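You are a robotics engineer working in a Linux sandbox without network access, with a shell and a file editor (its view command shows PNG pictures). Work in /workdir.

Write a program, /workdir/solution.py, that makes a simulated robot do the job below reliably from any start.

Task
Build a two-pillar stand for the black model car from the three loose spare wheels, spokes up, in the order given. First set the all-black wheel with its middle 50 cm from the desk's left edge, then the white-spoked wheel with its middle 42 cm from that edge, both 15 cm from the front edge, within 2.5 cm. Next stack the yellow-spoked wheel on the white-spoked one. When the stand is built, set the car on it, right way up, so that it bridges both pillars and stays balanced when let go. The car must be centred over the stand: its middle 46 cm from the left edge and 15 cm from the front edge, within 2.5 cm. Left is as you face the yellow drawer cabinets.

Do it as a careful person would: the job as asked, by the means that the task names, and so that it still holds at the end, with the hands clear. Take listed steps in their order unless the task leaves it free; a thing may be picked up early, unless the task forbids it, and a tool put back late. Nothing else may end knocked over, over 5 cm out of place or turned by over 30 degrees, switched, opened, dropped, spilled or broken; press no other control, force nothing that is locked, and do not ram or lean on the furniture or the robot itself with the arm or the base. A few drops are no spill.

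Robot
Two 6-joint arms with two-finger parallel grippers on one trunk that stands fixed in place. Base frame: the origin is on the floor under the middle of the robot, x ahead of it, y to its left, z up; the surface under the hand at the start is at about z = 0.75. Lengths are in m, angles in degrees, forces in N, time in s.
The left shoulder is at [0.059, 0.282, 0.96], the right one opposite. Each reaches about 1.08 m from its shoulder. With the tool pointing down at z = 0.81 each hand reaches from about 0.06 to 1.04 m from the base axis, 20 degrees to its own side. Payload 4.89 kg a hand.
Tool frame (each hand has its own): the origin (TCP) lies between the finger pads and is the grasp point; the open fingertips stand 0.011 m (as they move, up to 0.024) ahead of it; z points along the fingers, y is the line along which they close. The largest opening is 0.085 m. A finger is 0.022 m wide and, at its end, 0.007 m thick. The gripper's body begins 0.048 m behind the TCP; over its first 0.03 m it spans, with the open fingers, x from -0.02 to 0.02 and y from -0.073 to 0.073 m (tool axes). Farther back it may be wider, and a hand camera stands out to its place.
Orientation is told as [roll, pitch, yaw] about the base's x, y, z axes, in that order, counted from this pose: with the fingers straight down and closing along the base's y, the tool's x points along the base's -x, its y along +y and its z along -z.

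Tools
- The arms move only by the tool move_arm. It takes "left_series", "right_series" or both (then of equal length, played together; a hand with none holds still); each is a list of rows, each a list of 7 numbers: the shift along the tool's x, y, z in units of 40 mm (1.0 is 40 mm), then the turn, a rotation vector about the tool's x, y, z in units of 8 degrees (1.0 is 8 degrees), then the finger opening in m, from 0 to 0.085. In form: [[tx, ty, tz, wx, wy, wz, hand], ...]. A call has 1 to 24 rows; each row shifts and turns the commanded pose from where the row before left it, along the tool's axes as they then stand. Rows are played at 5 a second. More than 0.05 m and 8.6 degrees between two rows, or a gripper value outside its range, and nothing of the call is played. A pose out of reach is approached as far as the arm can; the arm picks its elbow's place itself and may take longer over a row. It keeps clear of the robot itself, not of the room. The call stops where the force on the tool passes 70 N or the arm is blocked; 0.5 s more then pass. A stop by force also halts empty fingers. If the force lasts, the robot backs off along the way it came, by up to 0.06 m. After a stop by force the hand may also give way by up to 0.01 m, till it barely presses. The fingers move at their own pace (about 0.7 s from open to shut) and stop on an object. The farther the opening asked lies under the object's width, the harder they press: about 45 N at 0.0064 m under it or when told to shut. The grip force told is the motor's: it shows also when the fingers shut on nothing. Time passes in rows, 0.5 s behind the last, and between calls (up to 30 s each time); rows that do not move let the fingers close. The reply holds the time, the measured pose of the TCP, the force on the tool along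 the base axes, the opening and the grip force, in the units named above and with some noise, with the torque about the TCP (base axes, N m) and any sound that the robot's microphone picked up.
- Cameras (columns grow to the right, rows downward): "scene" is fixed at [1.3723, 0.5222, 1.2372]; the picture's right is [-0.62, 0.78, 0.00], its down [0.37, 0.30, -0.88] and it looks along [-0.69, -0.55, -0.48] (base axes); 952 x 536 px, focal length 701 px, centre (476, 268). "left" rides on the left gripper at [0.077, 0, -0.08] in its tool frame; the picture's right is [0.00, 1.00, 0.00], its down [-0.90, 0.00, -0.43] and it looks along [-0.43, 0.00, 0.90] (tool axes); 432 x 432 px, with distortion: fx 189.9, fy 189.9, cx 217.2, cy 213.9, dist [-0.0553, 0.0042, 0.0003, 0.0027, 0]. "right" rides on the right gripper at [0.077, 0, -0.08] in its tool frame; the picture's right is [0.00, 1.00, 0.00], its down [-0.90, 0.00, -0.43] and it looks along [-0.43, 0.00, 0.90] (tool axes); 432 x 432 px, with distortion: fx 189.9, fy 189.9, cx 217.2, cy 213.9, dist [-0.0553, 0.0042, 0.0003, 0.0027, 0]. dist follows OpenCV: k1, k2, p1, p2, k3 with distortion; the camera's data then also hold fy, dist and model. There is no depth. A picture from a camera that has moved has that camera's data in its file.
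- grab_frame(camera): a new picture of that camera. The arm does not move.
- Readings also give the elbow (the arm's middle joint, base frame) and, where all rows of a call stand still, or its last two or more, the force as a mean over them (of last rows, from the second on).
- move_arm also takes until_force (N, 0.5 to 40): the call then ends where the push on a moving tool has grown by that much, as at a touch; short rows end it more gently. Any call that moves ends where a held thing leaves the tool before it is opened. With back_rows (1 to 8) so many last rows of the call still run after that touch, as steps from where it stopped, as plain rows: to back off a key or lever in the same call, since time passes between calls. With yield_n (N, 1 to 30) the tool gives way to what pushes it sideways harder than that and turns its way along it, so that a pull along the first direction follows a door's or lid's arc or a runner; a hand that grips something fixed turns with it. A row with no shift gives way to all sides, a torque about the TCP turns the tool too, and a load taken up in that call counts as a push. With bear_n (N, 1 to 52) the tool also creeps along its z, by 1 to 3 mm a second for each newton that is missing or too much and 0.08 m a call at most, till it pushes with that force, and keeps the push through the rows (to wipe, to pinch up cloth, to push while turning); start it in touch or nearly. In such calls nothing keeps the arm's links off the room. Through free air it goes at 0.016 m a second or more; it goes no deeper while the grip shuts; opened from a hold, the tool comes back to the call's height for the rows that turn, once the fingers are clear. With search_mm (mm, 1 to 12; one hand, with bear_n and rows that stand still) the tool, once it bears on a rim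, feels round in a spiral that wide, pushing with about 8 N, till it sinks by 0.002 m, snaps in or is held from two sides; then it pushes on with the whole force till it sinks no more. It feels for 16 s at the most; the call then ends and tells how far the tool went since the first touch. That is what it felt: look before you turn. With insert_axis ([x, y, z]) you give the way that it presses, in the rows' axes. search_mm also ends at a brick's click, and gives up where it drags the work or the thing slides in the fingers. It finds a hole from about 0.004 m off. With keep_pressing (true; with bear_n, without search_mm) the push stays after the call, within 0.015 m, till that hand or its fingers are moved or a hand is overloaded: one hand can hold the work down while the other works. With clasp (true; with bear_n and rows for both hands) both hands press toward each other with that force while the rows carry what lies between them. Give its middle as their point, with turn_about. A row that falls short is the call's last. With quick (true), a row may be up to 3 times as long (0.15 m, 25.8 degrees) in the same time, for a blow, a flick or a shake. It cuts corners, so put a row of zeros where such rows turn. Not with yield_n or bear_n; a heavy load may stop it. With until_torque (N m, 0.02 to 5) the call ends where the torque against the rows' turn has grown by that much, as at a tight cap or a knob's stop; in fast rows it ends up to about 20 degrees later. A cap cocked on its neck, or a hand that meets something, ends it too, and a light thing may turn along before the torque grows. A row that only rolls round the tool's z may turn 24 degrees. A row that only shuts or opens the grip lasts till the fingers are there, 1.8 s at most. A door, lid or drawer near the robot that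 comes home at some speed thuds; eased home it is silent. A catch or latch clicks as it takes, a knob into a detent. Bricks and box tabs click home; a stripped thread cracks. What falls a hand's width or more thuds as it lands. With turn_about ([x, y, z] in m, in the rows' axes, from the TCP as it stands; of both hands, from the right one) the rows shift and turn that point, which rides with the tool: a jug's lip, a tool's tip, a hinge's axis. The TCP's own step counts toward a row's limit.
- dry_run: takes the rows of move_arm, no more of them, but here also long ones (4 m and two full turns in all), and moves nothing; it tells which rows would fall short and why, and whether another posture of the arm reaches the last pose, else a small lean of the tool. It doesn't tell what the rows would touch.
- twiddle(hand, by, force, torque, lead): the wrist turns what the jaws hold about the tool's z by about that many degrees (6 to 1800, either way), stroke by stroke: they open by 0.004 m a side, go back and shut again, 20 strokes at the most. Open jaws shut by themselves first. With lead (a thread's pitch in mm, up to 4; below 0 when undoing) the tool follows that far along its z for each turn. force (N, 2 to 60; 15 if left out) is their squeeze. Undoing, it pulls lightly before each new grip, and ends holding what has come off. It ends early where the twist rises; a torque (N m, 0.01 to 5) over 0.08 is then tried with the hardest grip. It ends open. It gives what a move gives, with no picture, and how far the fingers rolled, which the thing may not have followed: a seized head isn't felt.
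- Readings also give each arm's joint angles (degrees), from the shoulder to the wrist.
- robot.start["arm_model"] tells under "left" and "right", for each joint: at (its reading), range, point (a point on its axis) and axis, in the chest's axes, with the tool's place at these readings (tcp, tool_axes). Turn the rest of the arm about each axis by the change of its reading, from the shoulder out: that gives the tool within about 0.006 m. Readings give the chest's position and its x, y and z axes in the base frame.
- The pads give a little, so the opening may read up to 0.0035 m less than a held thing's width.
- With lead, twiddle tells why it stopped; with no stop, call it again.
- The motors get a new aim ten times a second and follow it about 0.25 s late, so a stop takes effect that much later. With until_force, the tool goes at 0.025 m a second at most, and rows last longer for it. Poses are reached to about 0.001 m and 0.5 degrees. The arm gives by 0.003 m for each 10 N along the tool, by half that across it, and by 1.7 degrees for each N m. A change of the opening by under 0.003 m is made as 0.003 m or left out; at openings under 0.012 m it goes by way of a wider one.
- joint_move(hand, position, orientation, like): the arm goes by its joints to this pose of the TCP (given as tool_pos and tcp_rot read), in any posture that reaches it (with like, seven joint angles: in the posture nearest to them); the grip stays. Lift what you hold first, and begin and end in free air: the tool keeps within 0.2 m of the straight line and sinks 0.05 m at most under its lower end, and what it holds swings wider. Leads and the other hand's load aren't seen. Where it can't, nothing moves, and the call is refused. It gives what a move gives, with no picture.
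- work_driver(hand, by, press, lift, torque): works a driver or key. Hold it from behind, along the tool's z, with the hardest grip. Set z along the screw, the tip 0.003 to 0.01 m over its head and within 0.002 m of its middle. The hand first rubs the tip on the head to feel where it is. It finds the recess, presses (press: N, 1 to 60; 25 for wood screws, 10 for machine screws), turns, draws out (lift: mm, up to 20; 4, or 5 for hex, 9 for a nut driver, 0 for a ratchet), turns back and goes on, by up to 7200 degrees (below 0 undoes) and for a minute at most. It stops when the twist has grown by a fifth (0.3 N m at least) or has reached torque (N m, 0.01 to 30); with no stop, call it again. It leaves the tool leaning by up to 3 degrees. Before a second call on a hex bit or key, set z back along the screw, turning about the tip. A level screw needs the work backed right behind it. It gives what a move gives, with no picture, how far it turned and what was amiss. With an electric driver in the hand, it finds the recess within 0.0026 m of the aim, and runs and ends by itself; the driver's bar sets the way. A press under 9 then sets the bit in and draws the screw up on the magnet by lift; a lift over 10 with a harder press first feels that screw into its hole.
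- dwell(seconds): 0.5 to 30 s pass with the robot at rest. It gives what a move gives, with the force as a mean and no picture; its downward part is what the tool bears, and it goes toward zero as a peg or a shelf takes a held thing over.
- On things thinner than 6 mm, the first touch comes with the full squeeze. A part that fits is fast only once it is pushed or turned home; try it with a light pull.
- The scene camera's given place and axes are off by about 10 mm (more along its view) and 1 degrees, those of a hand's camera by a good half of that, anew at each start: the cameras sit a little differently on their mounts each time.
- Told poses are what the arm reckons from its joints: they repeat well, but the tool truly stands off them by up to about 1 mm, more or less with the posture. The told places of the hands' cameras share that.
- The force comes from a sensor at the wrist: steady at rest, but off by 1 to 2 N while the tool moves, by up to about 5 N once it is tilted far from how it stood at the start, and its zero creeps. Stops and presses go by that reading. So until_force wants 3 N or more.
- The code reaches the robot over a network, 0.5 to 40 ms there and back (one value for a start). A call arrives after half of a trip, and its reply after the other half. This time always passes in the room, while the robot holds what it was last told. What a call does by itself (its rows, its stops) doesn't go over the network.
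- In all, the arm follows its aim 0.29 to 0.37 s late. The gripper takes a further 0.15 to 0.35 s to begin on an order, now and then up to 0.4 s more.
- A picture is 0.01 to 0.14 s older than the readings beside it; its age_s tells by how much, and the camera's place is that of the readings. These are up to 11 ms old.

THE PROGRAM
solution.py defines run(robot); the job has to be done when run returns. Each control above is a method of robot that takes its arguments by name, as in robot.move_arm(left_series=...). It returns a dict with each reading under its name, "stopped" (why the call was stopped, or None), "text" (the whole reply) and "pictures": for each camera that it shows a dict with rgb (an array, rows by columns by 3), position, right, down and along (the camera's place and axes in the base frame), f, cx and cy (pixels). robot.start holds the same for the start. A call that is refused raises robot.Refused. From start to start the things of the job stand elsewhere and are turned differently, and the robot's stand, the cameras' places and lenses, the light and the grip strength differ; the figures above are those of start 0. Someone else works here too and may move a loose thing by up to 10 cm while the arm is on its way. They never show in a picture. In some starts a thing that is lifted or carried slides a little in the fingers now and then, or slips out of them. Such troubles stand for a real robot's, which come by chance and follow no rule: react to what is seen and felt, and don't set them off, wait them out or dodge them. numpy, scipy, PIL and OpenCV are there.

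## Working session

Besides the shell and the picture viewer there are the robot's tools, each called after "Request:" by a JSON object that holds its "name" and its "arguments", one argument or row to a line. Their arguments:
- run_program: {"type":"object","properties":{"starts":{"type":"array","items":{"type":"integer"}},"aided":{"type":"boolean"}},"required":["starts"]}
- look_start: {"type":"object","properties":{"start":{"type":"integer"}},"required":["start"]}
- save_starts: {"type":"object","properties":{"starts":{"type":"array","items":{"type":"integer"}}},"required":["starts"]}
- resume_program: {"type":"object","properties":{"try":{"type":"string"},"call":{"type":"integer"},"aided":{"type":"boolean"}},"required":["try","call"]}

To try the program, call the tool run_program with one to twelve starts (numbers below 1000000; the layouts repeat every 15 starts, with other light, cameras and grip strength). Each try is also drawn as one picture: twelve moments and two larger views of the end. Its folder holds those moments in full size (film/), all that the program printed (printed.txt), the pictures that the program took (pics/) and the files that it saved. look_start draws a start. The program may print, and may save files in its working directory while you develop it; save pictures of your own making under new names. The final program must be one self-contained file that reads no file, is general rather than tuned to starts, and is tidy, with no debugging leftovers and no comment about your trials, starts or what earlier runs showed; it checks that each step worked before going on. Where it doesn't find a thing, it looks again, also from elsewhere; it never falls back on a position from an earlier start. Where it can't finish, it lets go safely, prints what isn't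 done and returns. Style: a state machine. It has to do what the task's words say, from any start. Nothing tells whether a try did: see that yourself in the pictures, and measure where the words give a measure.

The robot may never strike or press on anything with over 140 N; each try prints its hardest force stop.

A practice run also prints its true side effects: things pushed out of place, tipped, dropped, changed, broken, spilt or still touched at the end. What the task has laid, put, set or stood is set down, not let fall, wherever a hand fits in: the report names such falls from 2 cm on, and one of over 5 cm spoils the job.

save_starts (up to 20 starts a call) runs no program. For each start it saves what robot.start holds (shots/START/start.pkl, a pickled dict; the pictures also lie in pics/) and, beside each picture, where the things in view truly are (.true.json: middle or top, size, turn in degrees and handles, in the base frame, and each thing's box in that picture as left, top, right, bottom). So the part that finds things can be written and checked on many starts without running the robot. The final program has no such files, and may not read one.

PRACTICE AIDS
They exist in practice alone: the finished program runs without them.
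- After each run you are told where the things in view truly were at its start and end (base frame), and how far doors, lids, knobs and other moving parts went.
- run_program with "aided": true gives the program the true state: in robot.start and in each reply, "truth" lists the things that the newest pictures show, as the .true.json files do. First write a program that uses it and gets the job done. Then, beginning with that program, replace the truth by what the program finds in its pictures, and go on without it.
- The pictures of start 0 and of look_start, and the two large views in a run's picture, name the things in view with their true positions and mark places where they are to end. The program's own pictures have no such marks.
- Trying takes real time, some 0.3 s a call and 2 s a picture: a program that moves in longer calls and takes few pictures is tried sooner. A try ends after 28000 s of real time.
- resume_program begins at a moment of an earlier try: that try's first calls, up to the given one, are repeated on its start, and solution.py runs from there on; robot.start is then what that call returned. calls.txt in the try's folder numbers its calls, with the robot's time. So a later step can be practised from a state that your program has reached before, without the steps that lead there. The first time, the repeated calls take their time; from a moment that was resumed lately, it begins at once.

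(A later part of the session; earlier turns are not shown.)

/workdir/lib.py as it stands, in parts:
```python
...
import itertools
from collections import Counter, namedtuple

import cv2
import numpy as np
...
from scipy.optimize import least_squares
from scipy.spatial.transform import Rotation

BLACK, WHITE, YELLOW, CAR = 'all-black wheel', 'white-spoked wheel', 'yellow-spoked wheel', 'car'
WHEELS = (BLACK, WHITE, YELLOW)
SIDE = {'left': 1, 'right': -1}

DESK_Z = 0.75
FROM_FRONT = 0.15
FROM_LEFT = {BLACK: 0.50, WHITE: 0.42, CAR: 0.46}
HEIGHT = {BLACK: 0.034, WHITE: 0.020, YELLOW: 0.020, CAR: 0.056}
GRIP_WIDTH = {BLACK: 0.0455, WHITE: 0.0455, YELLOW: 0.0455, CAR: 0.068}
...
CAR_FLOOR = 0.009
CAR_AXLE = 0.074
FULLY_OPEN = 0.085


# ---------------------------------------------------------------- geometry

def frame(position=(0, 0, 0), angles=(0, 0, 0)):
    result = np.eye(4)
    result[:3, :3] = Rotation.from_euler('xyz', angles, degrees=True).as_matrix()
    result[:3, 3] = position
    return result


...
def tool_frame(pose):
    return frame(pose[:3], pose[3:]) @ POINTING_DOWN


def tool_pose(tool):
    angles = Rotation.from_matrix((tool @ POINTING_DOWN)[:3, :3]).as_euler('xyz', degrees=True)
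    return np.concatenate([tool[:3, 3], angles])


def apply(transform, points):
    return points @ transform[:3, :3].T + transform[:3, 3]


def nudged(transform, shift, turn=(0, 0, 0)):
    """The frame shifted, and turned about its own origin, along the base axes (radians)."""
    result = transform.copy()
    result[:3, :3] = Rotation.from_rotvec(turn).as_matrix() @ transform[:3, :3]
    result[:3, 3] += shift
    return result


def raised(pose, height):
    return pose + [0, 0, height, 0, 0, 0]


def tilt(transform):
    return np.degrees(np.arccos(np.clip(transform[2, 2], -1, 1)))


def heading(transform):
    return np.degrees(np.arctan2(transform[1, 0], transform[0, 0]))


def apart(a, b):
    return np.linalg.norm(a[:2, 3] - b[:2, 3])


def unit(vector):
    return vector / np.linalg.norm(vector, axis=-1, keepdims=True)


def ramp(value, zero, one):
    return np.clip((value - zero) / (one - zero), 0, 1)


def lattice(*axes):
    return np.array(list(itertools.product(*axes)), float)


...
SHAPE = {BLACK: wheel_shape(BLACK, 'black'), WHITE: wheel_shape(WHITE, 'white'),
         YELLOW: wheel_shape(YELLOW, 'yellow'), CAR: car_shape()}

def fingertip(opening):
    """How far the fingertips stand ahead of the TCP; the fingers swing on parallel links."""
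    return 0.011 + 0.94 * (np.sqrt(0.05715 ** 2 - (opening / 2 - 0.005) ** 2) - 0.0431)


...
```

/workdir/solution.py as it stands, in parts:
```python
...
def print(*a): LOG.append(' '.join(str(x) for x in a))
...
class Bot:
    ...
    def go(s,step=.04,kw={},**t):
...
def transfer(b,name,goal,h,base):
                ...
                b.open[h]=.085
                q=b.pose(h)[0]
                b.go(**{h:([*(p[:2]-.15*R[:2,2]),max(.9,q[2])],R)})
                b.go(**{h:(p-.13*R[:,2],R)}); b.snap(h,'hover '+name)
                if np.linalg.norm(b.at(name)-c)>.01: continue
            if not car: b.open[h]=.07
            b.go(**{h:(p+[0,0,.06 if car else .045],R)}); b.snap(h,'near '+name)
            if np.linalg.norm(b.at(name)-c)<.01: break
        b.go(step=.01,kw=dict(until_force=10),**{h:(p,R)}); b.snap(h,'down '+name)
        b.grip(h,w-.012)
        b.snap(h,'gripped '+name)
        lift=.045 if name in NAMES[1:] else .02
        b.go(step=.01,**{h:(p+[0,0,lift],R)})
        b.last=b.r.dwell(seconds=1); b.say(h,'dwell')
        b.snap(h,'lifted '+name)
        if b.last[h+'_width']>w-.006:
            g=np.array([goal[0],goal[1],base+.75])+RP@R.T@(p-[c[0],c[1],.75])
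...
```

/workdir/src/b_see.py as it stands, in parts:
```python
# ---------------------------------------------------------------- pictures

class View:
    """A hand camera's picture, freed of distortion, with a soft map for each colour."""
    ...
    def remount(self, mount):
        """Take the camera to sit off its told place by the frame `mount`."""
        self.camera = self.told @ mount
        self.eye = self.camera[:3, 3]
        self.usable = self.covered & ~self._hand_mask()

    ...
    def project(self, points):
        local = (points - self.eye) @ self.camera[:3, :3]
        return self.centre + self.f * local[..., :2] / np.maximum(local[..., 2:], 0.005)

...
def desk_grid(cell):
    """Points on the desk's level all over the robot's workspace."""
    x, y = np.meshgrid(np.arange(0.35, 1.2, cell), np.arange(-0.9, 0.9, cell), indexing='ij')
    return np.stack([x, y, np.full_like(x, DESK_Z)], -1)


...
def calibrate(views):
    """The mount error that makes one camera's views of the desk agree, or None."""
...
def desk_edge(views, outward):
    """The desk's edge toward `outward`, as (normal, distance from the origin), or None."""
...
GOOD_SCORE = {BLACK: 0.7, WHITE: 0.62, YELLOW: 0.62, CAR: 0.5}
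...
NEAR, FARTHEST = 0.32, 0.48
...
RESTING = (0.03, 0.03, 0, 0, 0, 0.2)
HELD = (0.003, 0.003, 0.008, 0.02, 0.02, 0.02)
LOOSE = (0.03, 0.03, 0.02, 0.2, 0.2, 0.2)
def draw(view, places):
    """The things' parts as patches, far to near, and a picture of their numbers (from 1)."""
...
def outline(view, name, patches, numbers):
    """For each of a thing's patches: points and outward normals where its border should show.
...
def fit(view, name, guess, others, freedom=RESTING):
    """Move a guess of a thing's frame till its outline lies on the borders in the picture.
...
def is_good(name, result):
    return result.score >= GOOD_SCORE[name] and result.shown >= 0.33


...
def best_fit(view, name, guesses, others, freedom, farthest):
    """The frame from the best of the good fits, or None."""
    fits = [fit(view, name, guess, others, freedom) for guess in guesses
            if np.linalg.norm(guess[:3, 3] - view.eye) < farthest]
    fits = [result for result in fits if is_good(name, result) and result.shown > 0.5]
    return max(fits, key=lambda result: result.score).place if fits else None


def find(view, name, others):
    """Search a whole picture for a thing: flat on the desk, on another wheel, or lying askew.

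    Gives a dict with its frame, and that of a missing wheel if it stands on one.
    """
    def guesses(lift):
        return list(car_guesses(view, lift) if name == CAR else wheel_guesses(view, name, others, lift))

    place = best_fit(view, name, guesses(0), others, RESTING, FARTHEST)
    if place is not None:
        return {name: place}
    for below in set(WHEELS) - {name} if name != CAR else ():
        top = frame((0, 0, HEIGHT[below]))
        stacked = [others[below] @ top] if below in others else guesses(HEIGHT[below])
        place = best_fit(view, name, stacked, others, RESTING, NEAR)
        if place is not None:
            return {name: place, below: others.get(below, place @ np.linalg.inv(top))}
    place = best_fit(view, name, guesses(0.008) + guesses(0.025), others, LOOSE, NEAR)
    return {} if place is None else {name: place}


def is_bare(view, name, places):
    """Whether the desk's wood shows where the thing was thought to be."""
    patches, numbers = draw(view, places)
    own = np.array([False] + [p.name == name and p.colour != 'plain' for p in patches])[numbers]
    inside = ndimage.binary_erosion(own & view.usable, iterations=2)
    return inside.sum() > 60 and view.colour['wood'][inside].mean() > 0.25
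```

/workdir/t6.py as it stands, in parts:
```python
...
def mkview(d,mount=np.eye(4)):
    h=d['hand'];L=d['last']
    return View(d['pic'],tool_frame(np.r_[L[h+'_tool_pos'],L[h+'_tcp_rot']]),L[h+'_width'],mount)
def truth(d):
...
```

View /workdir/pics/dbg.png

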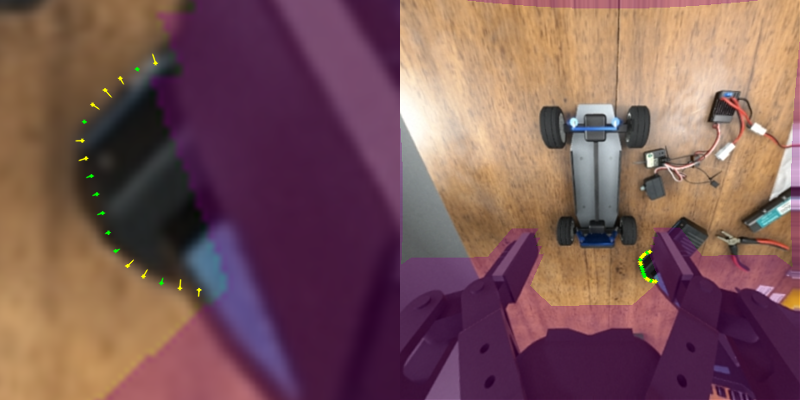

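```bash
cd /workdir && python - <<'E'
b=open('src/b_see.py').read()
b=b.replace("""    fits = [result for result in fits if is_good(name, result) and result.shown > 0.5]
""","""    fits = [result for result in fits
            if is_good(name, result) and result.score * result.shown > 0.75 * GOOD_SCORE[name]]
""")
b=b.replace("for below in set(WHEELS) - {name} if name != CAR else ():","for below in (wheel for wheel in WHEELS if name not in (wheel, CAR)):")
open('src/b_see.py','w').write(b)
a=open('src/a_head.py').read()
a=a.replace("from collections import Counter, namedtuple\n","from collections import Counter, namedtuple\nfrom enum import Enum, auto\n")
a=a.replace("from scipy.spatial.transform","from scipy.spatial import cKDTree\nfrom scipy.spatial.transform")
a=a.replace("WHEELS = (BLACK, WHITE, YELLOW)\n","WHEELS = (BLACK, WHITE, YELLOW)\nORDER = (BLACK, WHITE, YELLOW, CAR)\n")
a=a.replace("""FULLY_OPEN = 0.085
""","""FULLY_OPEN = 0.085
OPENING = {BLACK: 0.07, WHITE: 0.07, YELLOW: 0.07, CAR: FULLY_OPEN}
TRAVEL_Z = 0.99
""")
a=a.replace("""def tilt(transform):""","""def backed_off(tool, distance):
    return tool_pose(tool @ frame((0, 0, -distance)))


def subdivided(poses, step):
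    \"\"\"Poses on the straight lines through the given ones, at most `step` and 7.5 degrees apart.\"\"\"
    result = [poses[0]]
    for a, b in zip(poses, poses[1:]):
        count = max(np.linalg.norm(b[:3] - a[:3]) / step, np.linalg.norm(b[3:] - a[3:]) / 7.5, 1)
        result.extend(np.linspace(a, b, int(np.ceil(count)) + 1)[1:])
    return result


def tilt(transform):""")
a=a.replace("""def apart(a, b):""","""def flat_on_desk(transform):
    return frame((*transform[:2, 3], DESK_Z), (0, 0, heading(transform)))


def apart(a, b):""")
a=a.replace("""def fingertip(opening):""","""def point_cloud(parts):
    share = np.linspace(0, 1, 24)[:, None, None, None]
    corners = [part.corners[::3] if len(part.corners) > 20 else part.corners for part in parts]
    points = np.vstack([(share * c[:, None] + (1 - share) * c[None]).reshape(-1, 3) for c in corners])
    return points[np.unique(np.round(points / 0.007), axis=0, return_index=True)[1]]


CLOUD = {name: point_cloud(parts) for name, parts in SHAPE.items()}


def fingertip(opening):""")
a=a.rstrip('\n')+'''


def hand_points(opening):
    """Points on the fingers, their links, the body and the camera, in the tool's frame."""
    half, tip = opening / 2, fingertip(opening)
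    side = np.vstack([lattice((-0.011, 0, 0.011), (half, half + 0.008), (tip, tip - 0.012, tip - 0.025)),
                      lattice((-0.011, 0, 0.011), [half + 0.015], (tip - 0.018, tip - 0.03)),
                      lattice((-0.019, 0, 0.019), (half, half + 0.016, half + 0.032), (tip - 0.04, -0.055))])
    return np.vstack([side, side * [1, -1, 1],
                      lattice((-0.04, -0.02, 0, 0.02, 0.04), (-0.04, 0, 0.04), (-0.07, -0.11)),
                      lattice((0.065, 0.082, 0.1), (-0.018, 0, 0.018), [-0.072])])


'''
open('src/a_head.py','w').write(a)
E
cat > src/c_world.py <<'E'


# ---------------------------------------------------------------- what is known of the desk

class World:
    """The desk's edges, the places of the job's things, and the space that other things may fill."""
    CELL = 0.005
    LEVELS = np.arange(0.006, 0.21, 0.008)

    def __init__(self, front, left):
        self.edges = front, left
        self.places, self.last_seen = {}, {}
        self.grid = desk_grid(self.CELL)
        self.solid = np.repeat((self.inside_edges(self.grid) > 0.015)[..., None], len(self.LEVELS), 2)

    def inside_edges(self, points):
        return np.min([distance - points[..., :2] @ normal for normal, distance in self.edges], axis=0)

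    def spot(self, from_left, from_front=FROM_FRONT):
        (front, to_front), (left, to_left) = self.edges
        x, y = np.linalg.solve([front, left], [to_front - from_front, to_left - from_left])
        return frame((x, y, DESK_Z), (0, 0, np.degrees(np.arctan2(-front[1], -front[0]))))

    def goal(self, name):
        """Where a thing belongs; the yellow wheel and the car go by the wheels under them."""
        if name == YELLOW:
            return self.places[WHITE] @ frame((0, 0, HEIGHT[WHITE]))
        if name == CAR:
            low, high = (apply(self.places[n], np.array([0, 0, HEIGHT[n]])) for n in (BLACK, YELLOW))
            along = unit(high - low)
            angles = np.degrees([np.arcsin(along[2]), 0, np.arctan2(-along[0], along[1])])
            return frame((low + high) / 2, angles) @ frame((0, 0, 0.0015 - CAR_FLOOR))
        return self.spot(FROM_LEFT[name])

    def is_ready_for(self, name):
        return all(self.is_done(below) for below in {YELLOW: [WHITE], CAR: WHEELS}.get(name, []))

    def is_done(self, name):
        if name not in self.places or not self.is_ready_for(name):
            return False
        place, goal = self.places[name], self.goal(name)
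        right = (apart(place, goal) < (0.006 if name == YELLOW else 0.008)
                 and abs(place[2, 3] - goal[2, 3]) < 0.007 and tilt(np.linalg.inv(goal) @ place) < 6)
        return right and (name != CAR or apart(place, self.spot(FROM_LEFT[CAR])) < 0.015)

    def is_raised(self, name):
        return self.places[name][2, 3] > DESK_Z + 0.008

    def cloud(self, name):
        return apply(self.places[name], CLOUD[name])

    def blocks(self, other, name):
        """Whether a thing that is not yet in its own place lies where `name` has to go."""
        wanted = cKDTree(apply(self.goal(name), CLOUD[name])[:, :2])
        return not self.is_done(other) and wanted.query(self.cloud(other)[:, :2])[0].min() < 0.012

    def forget(self, name):
        if name in self.places:
            self.last_seen[name] = self.places.pop(name)

    def others(self, name):
        return {other: place for other, place in self.places.items() if other != name}

    def observe(self, view, held=None):
        """Bring the places up to date with a picture. Gives the things that it has confirmed."""
        names = [name for name in reversed(ORDER) if name != held]
        confirmed, doubted = set(), set()
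        for name in names:
            if name in self.places:
                verdict = self._track(view, name)
                if verdict is not None:
                    (confirmed if verdict else doubted).add(name)
        for name in names:
            if name in doubted or name not in self.places:
                found = find(view, name, self.others(name))
                self.places.update(found)
                confirmed |= {name} & set(found)
        self._carve(view, held)
        return confirmed

    def _track(self, view, name):
        """True if the thing is seen about where it was, False if not, None if the view can't tell."""
        place = self.places[name]
        distance = np.linalg.norm(place[:3, 3] - view.eye)
        shown = outline(view, name, *draw(view, self.places))[1]
        if distance > FARTHEST or shown < 0.42:
            return None
        askew = distance < NEAR and (tilt(place) > 0.1 or (name == CAR and self.is_raised(name)))
        result = fit(view, name, place, self.others(name), LOOSE if askew else RESTING)
        if is_good(name, result):
            if distance < NEAR or apart(result.place, place) > 0.008:
                lies_flat = result.place[2, 3] < DESK_Z + 0.005 and tilt(result.place) < 4
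                self.places[name] = flat_on_desk(result.place) if lies_flat else result.place
            return True
        if is_bare(view, name, self.places):
            self.forget(name)
            return False
        return False if distance < NEAR else None

    def _carve(self, view, held):
        """Free the space through which the camera sees wood, and that over and round known things."""
        wood = ndimage.binary_erosion(view.colour['wood'] & view.usable, np.ones((3, 3)))
        i, j, k = np.nonzero(self.solid)
        points = self.grid[i, j] + np.outer(self.LEVELS[k], [0, 0, 1])
        column, row = np.clip(np.round(view.project(points)), 0, view.SIZE - 1).astype(int).T
        free = wood[row, column] & (np.linalg.norm(points - view.eye, axis=1) < 0.55)
        self.solid[i[free], j[free], k[free]] = False
        for name in self.others(held):
            cells = (self.cloud(name)[:, 1::-1] - self.grid[0, 0, 1::-1]) / self.CELL
            footprint = np.zeros(self.solid.shape[:2], np.uint8)
            cv2.fillConvexPoly(footprint, cv2.convexHull(np.round(cells).astype(np.int32)), 1)
            self.solid[ndimage.binary_dilation(footprint, iterations=2)] = False
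        self.solid[..., 0] = ndimage.binary_opening(self.solid[..., 0], np.ones((2, 2)))
        self.solid = np.logical_and.accumulate(self.solid, axis=2)

    def obstacles(self, but, extra=()):
        """A search tree over all that stands on the desk, but for one thing."""
        i, j, k = np.nonzero(self.solid)
        clouds = [self.grid[i, j] + np.outer(self.LEVELS[k], [0, 0, 1])]
        clouds += [self.cloud(name) for name in self.others(but)]
        return cKDTree(np.vstack([*clouds, *extra]), balanced_tree=False)


# ---------------------------------------------------------------- planning

Grasp = namedtuple('Grasp', 'side grip turn')


def reach_to_spare(side, tool):
    """By how much the arm could stretch farther, from the lengths of its links."""
    wrist = tool[:3, 3] - 0.2422 * tool[:3, 2] - [0.06, 0.42 * SIDE[side], 0.96]
    bearing = np.arctan2(wrist[1], wrist[0]) + SIDE[side] * np.arcsin(0.134 / np.hypot(*wrist[:2]))
    outward = np.array([np.cos(bearing), np.sin(bearing), 0])
    wrist -= 0.0998 * unit(np.cross(tool[:3, 2], np.cross([0, 0, 1], outward)))
    return 0.817 - np.hypot(wrist @ outward, wrist[2])


def within_reach(side, pose):
    """The pose, drawn toward the shoulder as far as the arm needs it."""
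    pose = np.array(pose, float)
    while reach_to_spare(side, tool_frame(pose)) < 0.01:
        pose[:2] -= 0.005 * unit(pose[:2] - [0.06, 0.42 * SIDE[side]])
    return pose


def strain(side, tool):
    spare = reach_to_spare(side, tool)
    return 0.4 * ramp(spare, 0.035, 0.01) + 100 * max(0.008 - spare, 0)


def crowding(obstacles, points, margin):
    """0 where the points keep the margin from all obstacles, rising to 1 at a touch."""
    distance = obstacles.query(points, distance_upper_bound=margin)[0].min(-1)
    return ramp(distance, margin, 0) ** 2


def grip_frame(name, turn, lean):
    """The tool's frame, in a thing's frame, for a grip that reaches nearly down to its base."""
    slant = np.radians(lean)
    z = 0.003 + fingertip(GRIP_WIDTH[name]) * np.cos(slant) + 0.011 * abs(np.sin(slant))
    return frame(angles=(0, 0, turn)) @ tool_frame([(0.012 - z) * np.tan(slant), 0, z, 0, -lean, 0])


def plan_grasp(world, name, goal):
    """The hand, its grip and the thing's turn at the goal that leave the most room, or None."""
    obstacles, points = world.obstacles(name), hand_points(OPENING[name])
    turns, leans = ((-90, 90), (0, -8, 8, -16, 16)) if name == CAR else (range(0, 360, 15), (0, 8, 16, 24))

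    def options(side, place, lean):
        for turn in turns:
            tool = place @ grip_frame(name, turn, lean)
            yaw = tool_pose(tool)[5]
            if abs(yaw) < 125 and reach_to_spare(side, tool) > 0:
                yield (strain(side, nudged(tool, (0, 0, 0.05))) + (abs(yaw) / 400) ** 2
                       + 2 * crowding(obstacles, apply(tool, points), 0.02)), yaw, turn

    best, least = None, 6.0
    for side, lean in itertools.product(SIDE, leans):
        crossing = max(0, 0.1 - SIDE[side] * world.places[name][1, 3])
        for pick, put in itertools.product(options(side, world.places[name], lean), options(side, goal, lean)):
            cost = pick[0] + put[0] + abs(pick[1] - put[1]) / 1000 + abs(lean) / 150 + 0.3 * crossing
            if cost < least:
                best, least = Grasp(side, grip_frame(name, pick[2], lean), put[2] - pick[2]), cost
    return best


def plan_route(world, name, side, grip, start, goal):
    """Tool poses that carry a thing from `start` to just over `goal`, as low as is safe.

    The thing goes round what lies in its way, or else rises just enough to clear it.
    """
    lifts = np.array([0.02, 0.025, 0.03, 0.034, 0.038, 0.042, 0.046, 0.05, 0.06, 0.08, 0.11, 0.15, 0.22])
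    obstacles, held = world.obstacles(name), np.linalg.inv(grip)
    points = np.vstack([hand_points(GRIP_WIDTH[name]), apply(held, CLOUD[name][CLOUD[name][:, 2] < 0.014])])
    first, last = tool_pose(start @ grip), tool_pose(goal @ grip)
    middle, span = (first + last) / 2, last - first
    across = np.array([-span[1], span[0], 0, 0, 0, 0]) / max(np.hypot(*span[:2]), 0.1)
    vias = [middle + shift * across for shift in (0, -0.05, 0.05, -0.1, 0.1)]
    vias += [middle + sign * np.array([span[0] / 2, 0, 0, 0, 0, 0]) for sign in (-1, 1)]

    def costed(via):
        poses, heights, costs = subdivided([first, via, last], 0.015), [], []
        for pose in poses:
            tool = tool_frame(pose)
            rise = DESK_Z + lifts - (tool @ held)[2, 3]
            sagging = apply(tool, points) + np.outer(rise - 0.006, [0, 0, 1])[:, None]
            cost = lifts + 2 * np.maximum(lifts - 0.046, 0) + crowding(obstacles, sagging, 0.008)
            heights.append(pose[2] + rise[cost.argmin()])
            costs.append(cost.min() + 0.1 * strain(side, tool))
        poses = np.array(poses)
        poses[:, 2] = ndimage.maximum_filter1d(heights, 3)
        length = np.linalg.norm(np.diff(poses[:, :2], axis=0), axis=1).sum()
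        return 0.3 * length + 3 * max(costs) + 3 * np.mean(costs), list(poses)

    return min(map(costed, vias), key=lambda option: option[0])[1]


def free_spot(world, name, side=None, grip=None):
    """The nearest place, clear of the stand, where a thing can be put aside for a while."""
    stand = [apply(world.spot(FROM_LEFT[n]), CLOUD[n]) for n in (BLACK, WHITE)]
    obstacles, here = world.obstacles(name, stand), world.places[name]
    spots = [world.spot(*at) for at in lattice(np.arange(0.1, 1.1, 0.03), np.arange(0.06, 0.3, 0.03))]
    spots = [frame(spot[:3, 3], (0, 0, heading(here))) for spot in spots]

    def cost(spot):
        points = apply(spot, CLOUD[name])
        return (apart(spot, here) + 0.5 * abs(world.inside_edges(spot[:3, 3]) - FROM_FRONT)
                + 3 * crowding(obstacles, points, 0.05) + 3 * ramp(world.inside_edges(points).min(), 0.03, 0)
                + (strain(side, spot @ grip) if side else 0))

    return min(spots, key=cost)
E
cat > src/d_job.py <<'E'


# ---------------------------------------------------------------- the robot

class Arm:
    """One hand with its readings, its moves and its camera."""

    def __init__(self, robot, side):
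        self.robot, self.side = robot, side
        self.reading = robot.start
        self.opening = FULLY_OPEN
        self.mount = np.eye(4)

    @property
    def pose(self):
        return np.array([*self.reading[self.side + '_tool_pos'], *self.reading[self.side + '_tcp_rot']])

    @property
    def tool(self):
        return tool_frame(self.pose)

    @property
    def width(self):
        return self.reading[self.side + '_width']

    def move(self, *poses, step=0.04, **guard):
        """Go straight from pose to pose. Tells whether it got through without being stopped."""
        frames = [tool_frame(pose) for pose in subdivided([self.pose, *poses], step)]
        rows = []
        for before, after in zip(frames, frames[1:]):
            change = np.linalg.inv(before) @ after
            turn = np.degrees(Rotation.from_matrix(change[:3, :3]).as_rotvec())
            rows.append(np.concatenate([change[:3, 3] / 0.04, turn / 8, [self.opening]]).tolist())
        return all(self._play(rows[first:first + 24], **guard) for first in range(0, len(rows), 24))

    def travel(self, pose):
        """Go to a pose in free air; a long way leads high over everything on the desk."""
        way = [pose]
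        if np.linalg.norm(pose[:2] - self.pose[:2]) > 0.12:
            way = [raised(end, max(TRAVEL_Z - end[2], 0)) for end in (self.pose, pose)] + way
        return self.move(*(within_reach(self.side, point) for point in way))

    def lower_till_touch(self, depth):
        return not self.move(raised(self.pose, -depth), step=0.002, until_force=5)

    def set_fingers(self, opening):
        self.opening = opening
        self._play([[0, 0, 0, 0, 0, 0, opening]])

    def view(self):
        picture = self.robot.grab_frame(camera=self.side)['pictures'][self.side]
        return View(picture, self.tool, self.width, self.mount)

    def _play(self, rows, **guard):
        self.reading = self.robot.move_arm(**{self.side + '_series': rows}, **guard)
        return not self.reading['stopped']


# ---------------------------------------------------------------- the state machine

class State(Enum):
    SURVEY = auto()
    CHOOSE = auto()
    SEARCH = auto()
    APPROACH = auto()
    GRASP = auto()
    CARRY = auto()
    SET_DOWN = auto()
    LET_GO = auto()
    CONFIRM = auto()
    GIVE_UP = auto()
    END = auto()


# How often a state may be entered for one thing before the job is given up.
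PATIENCE = {State.SURVEY: 3, State.SEARCH: 8, State.APPROACH: 24, State.GRASP: 14,
            State.CARRY: 100, State.SET_DOWN: 14, State.CONFIRM: 5}

# Each hand looks at its side of the desk from several directions: x, y, pitch, yaw.
SURVEY_POSES = {'left': [(0.71, 0.4, 0, 0), (0.75, 0.45, 0, 60), (0.77, 0.3, 0, -60), (0.79, 0.28, -20, 0)],
                'right': [(0.71, -0.2, 0, 0), (0.75, -0.2, 0, -60), (0.75, -0.3, 0, 60), (0.79, -0.12, -20, 0)]}
SURVEY_SHIFTS = [(0, 0), (-0.08, 0.06), (0.06, 0)]


class Job:
    """Each state is the method of its name, which does one step, checks it and gives the next state."""

    def __init__(self, robot):
        self.robot = robot
        self.arms = {side: Arm(robot, side) for side in SIDE}
        self.survey_views = {side: [] for side in SIDE}
        self.entered = Counter()
        self.world = None
        self.arm = None      # the hand at work
        self.name = None     # the thing being dealt with
        self.aside = None    # where it is put for a while, if it isn't going to its goal
        self.plan = None
        self.grip = None     # the tool's frame in the thing's frame, while it is held
        self.route = []
        self.trouble = None

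    def run(self):
        state = State.SURVEY
        while state is not State.END:
            self.entered[state, self.name] += 1
            if self.entered[state, self.name] > PATIENCE.get(state, np.inf):
                state = self.fail(f'the step {state.name} kept failing')
            try:
                state = getattr(self, state.name.lower())()
            except self.robot.Refused as refusal:
                state = State.END if state is State.GIVE_UP else self.fail(f'a call was refused: {refusal}')
        self.report()

    # ---- states

    def survey(self):
        """Look over the desk, calibrate both cameras, and find the desk's edges and the things."""
        round_number = self.entered[State.SURVEY, None]
        dx, dy = SURVEY_SHIFTS[round_number - 1]
        calibrated = True
        for side, arm in self.arms.items():
            for x, y, pitch, yaw in SURVEY_POSES[side]:
                if not arm.travel(np.array([x + dx, y + dy, TRAVEL_Z, 0, pitch, yaw])):
                    return self.fail('the arm met something while looking round')
                self.survey_views[side].append(arm.view())
            mount = calibrate(self.survey_views[side])
            calibrated &= mount is not None
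            arm.mount = arm.mount if mount is None else mount
            for view in self.survey_views[side]:
                view.remount(arm.mount)
        views = self.survey_views['right'] + self.survey_views['left']
        front, left = desk_edge(views, (-1, 0)), desk_edge(views, (0, 1))
        if front is None or left is None or not (calibrated or round_number == len(SURVEY_SHIFTS)):
            return State.SURVEY
        self.world = World(front, left)
        for view in views:
            self.world.observe(view)
        return State.CHOOSE

    def choose(self):
        """Take up the first step that isn't done, or first clear away what hinders it."""
        world = self.world
        self.name, self.aside = next((name for name in ORDER if not world.is_done(name)), None), None
        if self.name is None:
            return State.CONFIRM
        astray = [name for name in world.places if world.is_raised(name) and not world.is_done(name)]
        if not astray and self.name not in world.places:
            return State.SEARCH
        hindering = astray or [name for name in world.others(self.name) if world.blocks(name, self.name)]
        if hindering:
            self.name = max(hindering, key=lambda name: world.places[name][2, 3] + HEIGHT[name])
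            self.aside = free_spot(world, self.name)
        return State.APPROACH

    def search(self):
        """Look for a missing thing, first where it was last seen, then all along the desk."""
        world = self.world
        spots = [world.spot(*at) for at in lattice(np.arange(0.1, 1.2, 0.2), (0.1, 0.28))]
        last = world.last_seen.get(self.name, world.spot(FROM_LEFT[CAR]))
        lookouts = [(last, 0.92, 0), (last, TRAVEL_Z, 50), (last, TRAVEL_Z, -50)]
        lookouts += [(spot, TRAVEL_Z, 0) for spot in sorted(spots, key=lambda spot: apart(spot, last))]
        for spot, z, yaw in lookouts:
            pose = np.array([*spot[:2, 3], z, 0, 0, yaw])
            if crowding(world.obstacles(None), apply(tool_frame(pose), hand_points(FULLY_OPEN)), 0.04):
                pose[2] = TRAVEL_Z
            self.take_over(max(SIDE, key=lambda side: reach_to_spare(side, tool_frame(pose))), spot)
            self.arm.travel(pose)
            if self.name in self.look():
                return State.CHOOSE
        return self.fail(f'the {self.name} was not found')

    def approach(self):
        """Plan the grasp, go over the thing and see that it still lies there."""
        world, name = self.world, self.name
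        place = world.places[name]
        self.plan = plan_grasp(world, name, self.destination())
        if self.plan is None:
            return self.fail(f'no grasp was found for the {name}')
        self.take_over(self.plan.side, place, self.destination())
        self.arm.opening = OPENING[name]
        if not self.arm.travel(backed_off(place @ self.plan.grip, 0.13)):
            return State.APPROACH
        if name not in self.look():
            world.forget(name)
        return State.GRASP if self.lies_within(place, 0.005) else State.CHOOSE

    def grasp(self):
        """Come down round the thing in stages, watching it, and close the fingers."""
        arm, name = self.arm, self.name
        for height, guard, allowed in ((0.06, {}, 0.004), (0.038, {'until_force': 8}, 0.003),
                                       (0, {'until_force': 8}, 0.005)):
            place = self.world.places[name]
            pose = raised(tool_pose(place @ self.plan.grip), height)
            arrived = arm.move(pose, step=0.005 if guard else 0.03, **guard)
            self.look()
            if not (arrived and self.lies_within(place, allowed)):
                return State.LET_GO
        arm.set_fingers(GRIP_WIDTH[name] - 0.012)
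        if not self.is_holding():
            return State.LET_GO
        place = self.world.places[name]
        off_centre = (np.linalg.inv(arm.tool) @ place)[1, 3]
        self.grip = np.linalg.inv(nudged(place, -off_centre * arm.tool[:3, 1])) @ arm.tool
        self.route = []
        return State.CARRY

    def carry(self):
        """Carry the thing one stretch, then check the hold on it and the place it is going to."""
        arm, name, grip = self.arm, self.name, self.grip
        if not self.route:
            start = arm.tool @ np.linalg.inv(grip)
            self.route = plan_route(self.world, name, arm.side, grip, start, self.target())
        stretch, self.route = self.route[:8], self.route[8:]
        arrived = arm.move(*stretch, step=0.02)
        if not (arrived and self.is_holding()):
            return State.LET_GO
        self.look()
        if name == CAR:
            self.look(self.idle_arm())
        if self.aside is None and not self.world.is_ready_for(name):
            return self.put_aside()
        slid = np.linalg.norm(self.grip[:3, 3] - grip[:3, 3]) > 0.004
        if self.route and slid:
            self.route = []
            return State.CARRY
        return State.CARRY if self.route else State.SET_DOWN

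    def set_down(self):
        """Line the thing up, lower it till it bears, and check that it does so at the right height."""
        arm, target = self.arm, self.target()
        pose = tool_pose(target @ self.grip)
        drop = self.world.places[self.name][2, 3] - target[2, 3]
        if not (arm.move(raised(pose, max(drop, 0.008)), step=0.01) and self.is_holding()):
            return State.LET_GO
        touched = arm.lower_till_touch(arm.pose[2] - pose[2] + 0.01)
        if not self.is_holding():
            return State.LET_GO
        self.look()
        if not touched or abs(self.world.places[self.name][2, 3] - target[2, 3]) > 0.008:
            return self.put_aside()
        self.grip = None
        self.world.places[self.name] = target
        return State.LET_GO

    def let_go(self):
        """Open the hand, back away, and see how the thing has come to lie."""
        arm, name, world = self.arm, self.name, self.world
        if self.grip is not None:
            if self.is_holding():
                arm.lower_till_touch(arm.pose[2] - DESK_Z)
            world.places[name] = flat_on_desk(arm.tool @ np.linalg.inv(self.grip))
            self.grip = None
        arm.set_fingers(OPENING[name])
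        rise = max(DESK_Z + 0.11 - arm.pose[2], 0.02)
        arm.move(within_reach(arm.side, raised(arm.pose, rise)), step=0.015)
        arm.move(backed_off(arm.tool, 0.05))
        if name not in self.look():
            world.forget(name)
        return State.CHOOSE

    def confirm(self):
        """With both hands high and clear, see that the car stays on its stand."""
        stand = self.world.spot(FROM_LEFT[CAR])
        self.take_over(self.arm.side, stand)
        self.arm.opening = FULLY_OPEN
        self.arm.travel(np.array([*stand[:2, 3], 0.96, 0, 0, self.arm.pose[5]]))
        self.robot.dwell(seconds=2)
        if CAR not in self.look():
            self.world.forget(CAR)
        if not self.world.is_done(CAR):
            return State.CHOOSE
        self.stand_by(self.arm, stand)
        return State.END

    def give_up(self):
        """Set down whatever is held, and lift the hands clear."""
        if self.grip is not None:
            self.let_go()
        for arm in self.arms.values():
            arm.move(within_reach(arm.side, raised(arm.pose, max(TRAVEL_Z - arm.pose[2], 0))))
        return State.END

    # ---- helpers of the states

    def fail(self, trouble):
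        self.trouble = trouble
        return State.GIVE_UP

    def report(self):
        undone = [name for name in ORDER if self.world is None or not self.world.is_done(name)]
        if undone:
            print(f'Not done, as {self.trouble}. Not in place: {", ".join(undone)}.')
        else:
            print('Done: the stand is built and the car rests on it.')

    def destination(self):
        return self.world.goal(self.name) if self.aside is None else self.aside

    def target(self):
        """The frame that the thing is to have when it is let go."""
        goal, place = self.destination(), self.world.places[self.name]
        return goal @ frame(angles=(0, 0, self.plan.turn))

    def put_aside(self):
        self.aside = free_spot(self.world, self.name, self.arm.side, self.grip)
        self.plan, self.route = self.plan._replace(turn=0), []
        return State.CARRY

    def is_holding(self):
        return abs(self.arm.width - GRIP_WIDTH[self.name]) < 0.006

    def lies_within(self, place, allowed):
        """Whether the thing is still known to lie as it did."""
        now = self.world.places.get(self.name)
        return now is not None and np.abs(self.world.cloud(self.name) - apply(place, CLOUD[self.name])).max() < allowed

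    def idle_arm(self):
        return next(arm for arm in self.arms.values() if arm is not self.arm)

    def take_over(self, side, *places):
        """Give the work to one hand, and send the other out of its way."""
        self.arm = self.arms[side]
        self.stand_by(self.idle_arm(), *places, self.arm.tool)

    def stand_by(self, arm, *places):
        """Wait high up beside these places, with the camera turned toward them."""
        side = SIDE[arm.side]
        y = side * (max(side * place[1, 3] for place in places) + 0.3)
        pose = within_reach(arm.side, [self.world.spot(0)[0, 3], y, TRAVEL_Z, 0, 0, -35 * side])
        if np.abs(pose - arm.pose)[:3].max() > 0.03:
            arm.travel(pose)

    def look(self, arm=None):
        """Take a picture and learn from it. Gives the things that it has confirmed."""
        arm, name = arm or self.arm, self.name
        view = arm.view()
        if self.grip is None:
            return self.world.observe(view)
        place = self.arm.tool @ np.linalg.inv(self.grip)
        if arm is self.arm:
            fits = [fit(view, name, nudged(place, (0, 0, -slide)), self.world.others(name), HELD)
                    for slide in (0, 0.008, 0.016)]
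            best = max(fits, key=lambda result: result.score * result.shown)
            place = best.place if is_good(name, best) else place
            self.grip = np.linalg.inv(place) @ arm.tool
        self.world.places[name] = place
        return self.world.observe(view, name)


def run(robot):
    Job(robot).run()
E
cat > src/z_debug.py <<'E'


# ================================================================ DEBUG
import pickle, time, traceback
_LOG, _PICS = [], []
def _log(*a): _LOG.append(' '.join(str(x) for x in a))
def _short(F): return f'({F[0,3]:.3f},{F[1,3]:.3f},{F[2,3]:.3f} t{tilt(F):.0f} h{heading(F):.0f})'
def _wrap_state(name):
    inner = getattr(Job, name)
    def outer(self):
        t = time.process_time()
        _log('>>', name.upper(), (self.name or '')[:5], 'aside' + _short(self.aside) if self.aside is not None else '')
        r = inner(self)
        _log('<<', r.name, f'cpu {time.process_time() - t:.1f}')
        return r
    setattr(Job, name, outer)
for _s in State:
    if _s is not State.END: _wrap_state(_s.name.lower())
_play0 = Arm._play
def _play(self, rows, **guard):
    r = _play0(self, rows, **guard); R = self.reading
    _log('   mv', self.side[0], len(rows), np.round(self.pose, 3).tolist(), 'w', self.width, 'F', R[self.side + '_wrist_force'], 't', R['time_s'], R['stopped'] or '', *[R[k] for k in R if 'sound' in k])
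    return r
Arm._play = _play
def _view(self):
    r = self.robot.grab_frame(camera=self.side); picture = r['pictures'][self.side]
    _PICS.append(dict(side=self.side, pic=picture, tool=self.tool, width=self.width, mount=self.mount, truth=r.get('truth')))
    return View(picture, self.tool, self.width, self.mount)
Arm.view = _view
_obs0 = World.observe
def _obs(self, view, held=None):
    before = dict(self.places); c = _obs0(self, view, held)
    _PICS[-1].update(before=before, after=dict(self.places), held=held)
    _log('   see', len(_PICS) - 1, *[n[0] + ('*' if n in c else 'H' if n == held else '') + _short(self.places[n]) for n in ORDER if n in self.places])
    return c
World.observe = _obs
def run(robot):
    job = Job(robot)
    try:
        job.run()
    except Exception:
        _log(traceback.format_exc()); print(traceback.format_exc()[-600:])
    finally:
        open('log.txt', 'w').write('\n'.join(_LOG))
        pickle.dump(dict(pics=_PICS, mounts={s: a.mount for s, a in job.arms.items()}, edges=job.world and job.world.edges, solid=job.world and job.world.solid.sum(2).astype(np.uint8)), open('log.pkl', 'wb'))
        c = Counter()
        for (s, n), k in job.entered.items():
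            if s.name in ('SEARCH', 'GRASP', 'SET_DOWN'): c[(n or '-')[0] + s.name[:3].lower()] = k
        print(*[f'{k}{v}' for k, v in c.items()])
E
cat > build.sh <<'E'
cd /workdir; cat src/a_head.py src/b_see.py src/c_world.py src/d_job.py > lib.py
if [ "$1" = final ]; then cp lib.py solution.py; else cat lib.py src/z_debug.py > solution.py; fi
E
sh build.sh; cat > t11.py <<'E'
from t6 import *
M=pickle.load(open('mounts.pkl','rb')); ims=[]
print({n[:3]:len(c) for n,c in CLOUD.items()})
for run in sys.argv[1:]:
    V=[mkview(d,M[run,d['hand']]) for d in D if d['run']==run and d['tag']=='survey']
    t=time.time(); w=World(desk_edge(V,(-1,0)),desk_edge(V,(0,1)))
    for v in V: w.observe(v)
    print(run,'observe',round(time.time()-t,1),w.solid.sum())
    im=cv2.applyColorMap((w.solid.sum(2)*9).astype(np.uint8),cv2.COLORMAP_TURBO); im=cv2.resize(im,None,fx=2,fy=2,interpolation=0)
    P=lambda p:(int((p[1]+.9)*400),int((p[0]-.35)*400))
    for n in ORDER:
        for p in w.cloud(n): cv2.circle(im,P(p),0,(255,255,255))
        t=time.time(); g=w.goal(n); pl=plan_grasp(w,n,g); t1=time.time(); g=g@frame(angles=(0,0,pl.turn))
        r=plan_route(w,n,pl.side,pl.grip,w.places[n],g)
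        lifts=[(tool_frame(p)@np.linalg.inv(pl.grip))[2,3]-.75 for p in r]
        print(' ',n[:3],pl.side,tool_pose(w.places[n]@pl.grip).round(2),tool_pose(g@pl.grip).round(2),'lift',round(max(lifts),3),round(lifts[-1],3),'t %.1f %.1f'%(t1-t,time.time()-t1))
        for p in r: cv2.circle(im,P(p),1,(0,0,255),-1)
        w.places[n]=g
    ims.append(im[::-1,::-1][:-50,60:-60])
cv2.imwrite('pics/dbg.png',np.vstack([np.hstack(ims[i:i+2]) for i in range(0,len(ims),2)]))
E
python t11.py start0 start1 start5 start9
```

```text
{'all': 269, 'whi': 180, 'yel': 180, 'car': 1278}
start0 observe 4.7 238450
  all right [ 0.82 -0.07  0.78  0.   -8.    0.  ] [ 0.77  0.15  0.78  0.   -8.   -0.03] lift 0.02 0.02 t 0.1 0.2
  whi left [ 9.1e-01 -2.0e-02  7.8e-01  0.0e+00 -2.4e+01 -3.0e+01] [  0.76   0.23   0.78   0.   -24.   -30.03] lift 0.05 0.02 t 0.1 0.2
  yel left [ 0.92  0.36  0.77  0.    0.   30.  ] [ 0.77  0.23  0.79  0.    0.   29.97] lift 0.034 0.034 t 0.1 0.2
  car right [  0.85  -0.34   0.77  -0.    16.   -89.83] [  0.77   0.18   0.8    0.    20.29 -90.03] lift 0.046 0.046 t 0.1 0.9
start1 observe 2.5 295982
  all right [ 0.75 -0.08  0.77  0.    0.    0.  ] [ 0.72  0.1   0.77  0.    0.   -0.02] lift 0.02 0.02 t 0.1 0.2
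  whi right [ 0.88 -0.07  0.78 -0.   -8.   45.  ] [ 0.72  0.18  0.78  0.   -8.   44.98] lift 0.046 0.02 t 0.1 0.2
  yel left [ 0.87  0.3   0.77  0.    0.   30.  ] [ 0.72  0.18  0.79  0.    0.   29.98] lift 0.034 0.034 t 0.1 0.2
  car right [ 0.78 -0.3   0.77  0.    0.   89.98] [ 0.72  0.14  0.8   0.   -4.29 89.98] lift 0.046 0.046 t 0.1 0.8
start5 observe 1.9 292520
  all right [ 0.75 -0.1   0.77  0.    0.    0.  ] [ 0.72  0.1   0.77  0.    0.   -0.04] lift 0.02 0.02 t 0.1 0.2
  whi right [ 0.83 -0.08  0.78 -0.   -8.   45.  ] [ 0.72  0.18  0.78 -0.   -8.   44.96] lift 0.02 0.02 t 0.1 0.2
  yel left [ 0.81  0.2   0.77  0.    0.   30.  ] [ 0.72  0.18  0.79  0.    0.   29.96] lift 0.034 0.034 t 0.1 0.1
  car right [ 0.78 -0.3   0.77  0.    0.   90.03] [ 0.72  0.14  0.8   0.   -4.29 89.96] lift 0.046 0.046 t 0.1 0.8
start9 observe 2.5 352966
  all right [ 0.73 -0.06  0.77  0.    0.    0.  ] [ 0.67  0.15  0.77  0.    0.   -0.07] lift 0.02 0.02 t 0.1 0.2
  whi left [ 8.2e-01 -2.0e-02  7.7e-01  0.0e+00  0.0e+00  4.5e+01] [ 0.67  0.23  0.77  0.    0.   44.93] lift 0.046 0.02 t 0.1 0.2
  yel left [ 0.84  0.36  0.77  0.    0.   30.  ] [ 0.67  0.23  0.79  0.    0.   29.93] lift 0.034 0.034 t 0.1 0.2
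  car right [  0.77  -0.3    0.77   0.     0.   -89.84] [  0.67   0.19   0.8    0.     4.29 -90.07] lift 0.046 0.046 t 0.1 1.1
```

View /workdir/pics/dbg.png

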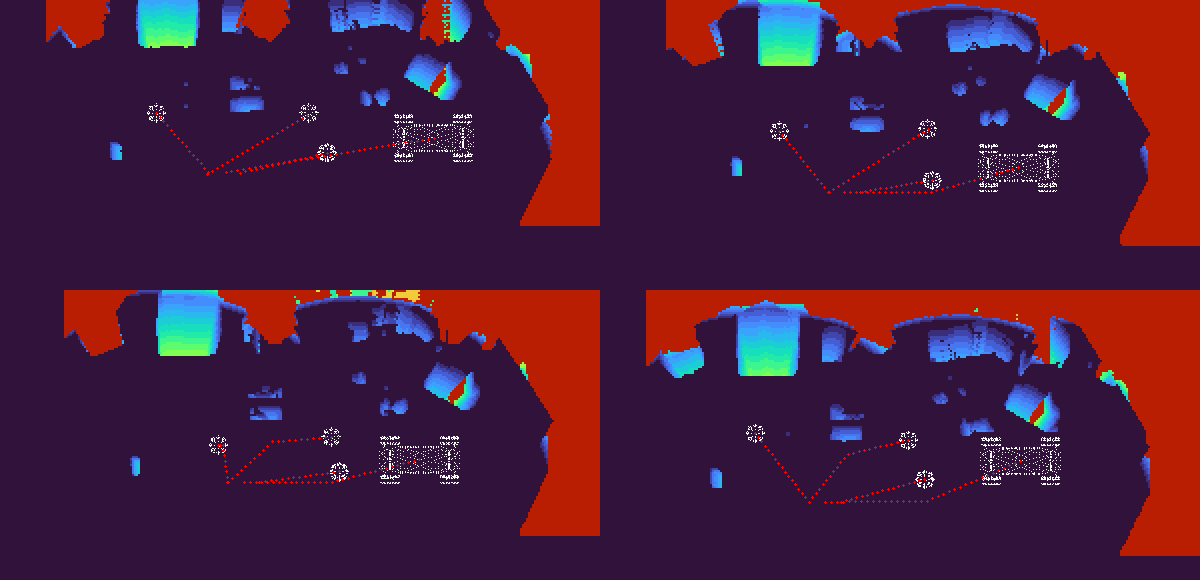

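```bash
cd /workdir && python - <<'E'
c=open('src/c_world.py').read()
c=c.replace("""    vias = [middle + shift * across for shift in (0, -0.05, 0.05, -0.1, 0.1)]
""","""    vias = [first + share * span + shift * across
            for share, shift in lattice((0.5, 0.25, 0.75), (0, -0.035, 0.035, -0.07, 0.07, -0.11, 0.11))]
""")
open('src/c_world.py','w').write(c)
d=open('src/d_job.py').read()
d=d.replace("""        goal, place = self.destination(), self.world.places[self.name]
        return goal @ frame(angles=(0, 0, self.plan.turn))""","""        return self.destination() @ frame(angles=(0, 0, self.plan.turn))""")
open('src/d_job.py','w').write(d)
E
sh build.sh; python -c "
import pickle;D=pickle.load(open('data.pkl','rb'));print(D[0]['truth']['sealed label carton'])"
```

```text
{'name': 'sealed label carton', 'centre': [0.817, 0.457, 0.765], 'size': [0.02, 0.04, 0.03], 'yaw': -90.0, 'tilt': 0, 'foot_top_z': [0.75, 0.78]}
```

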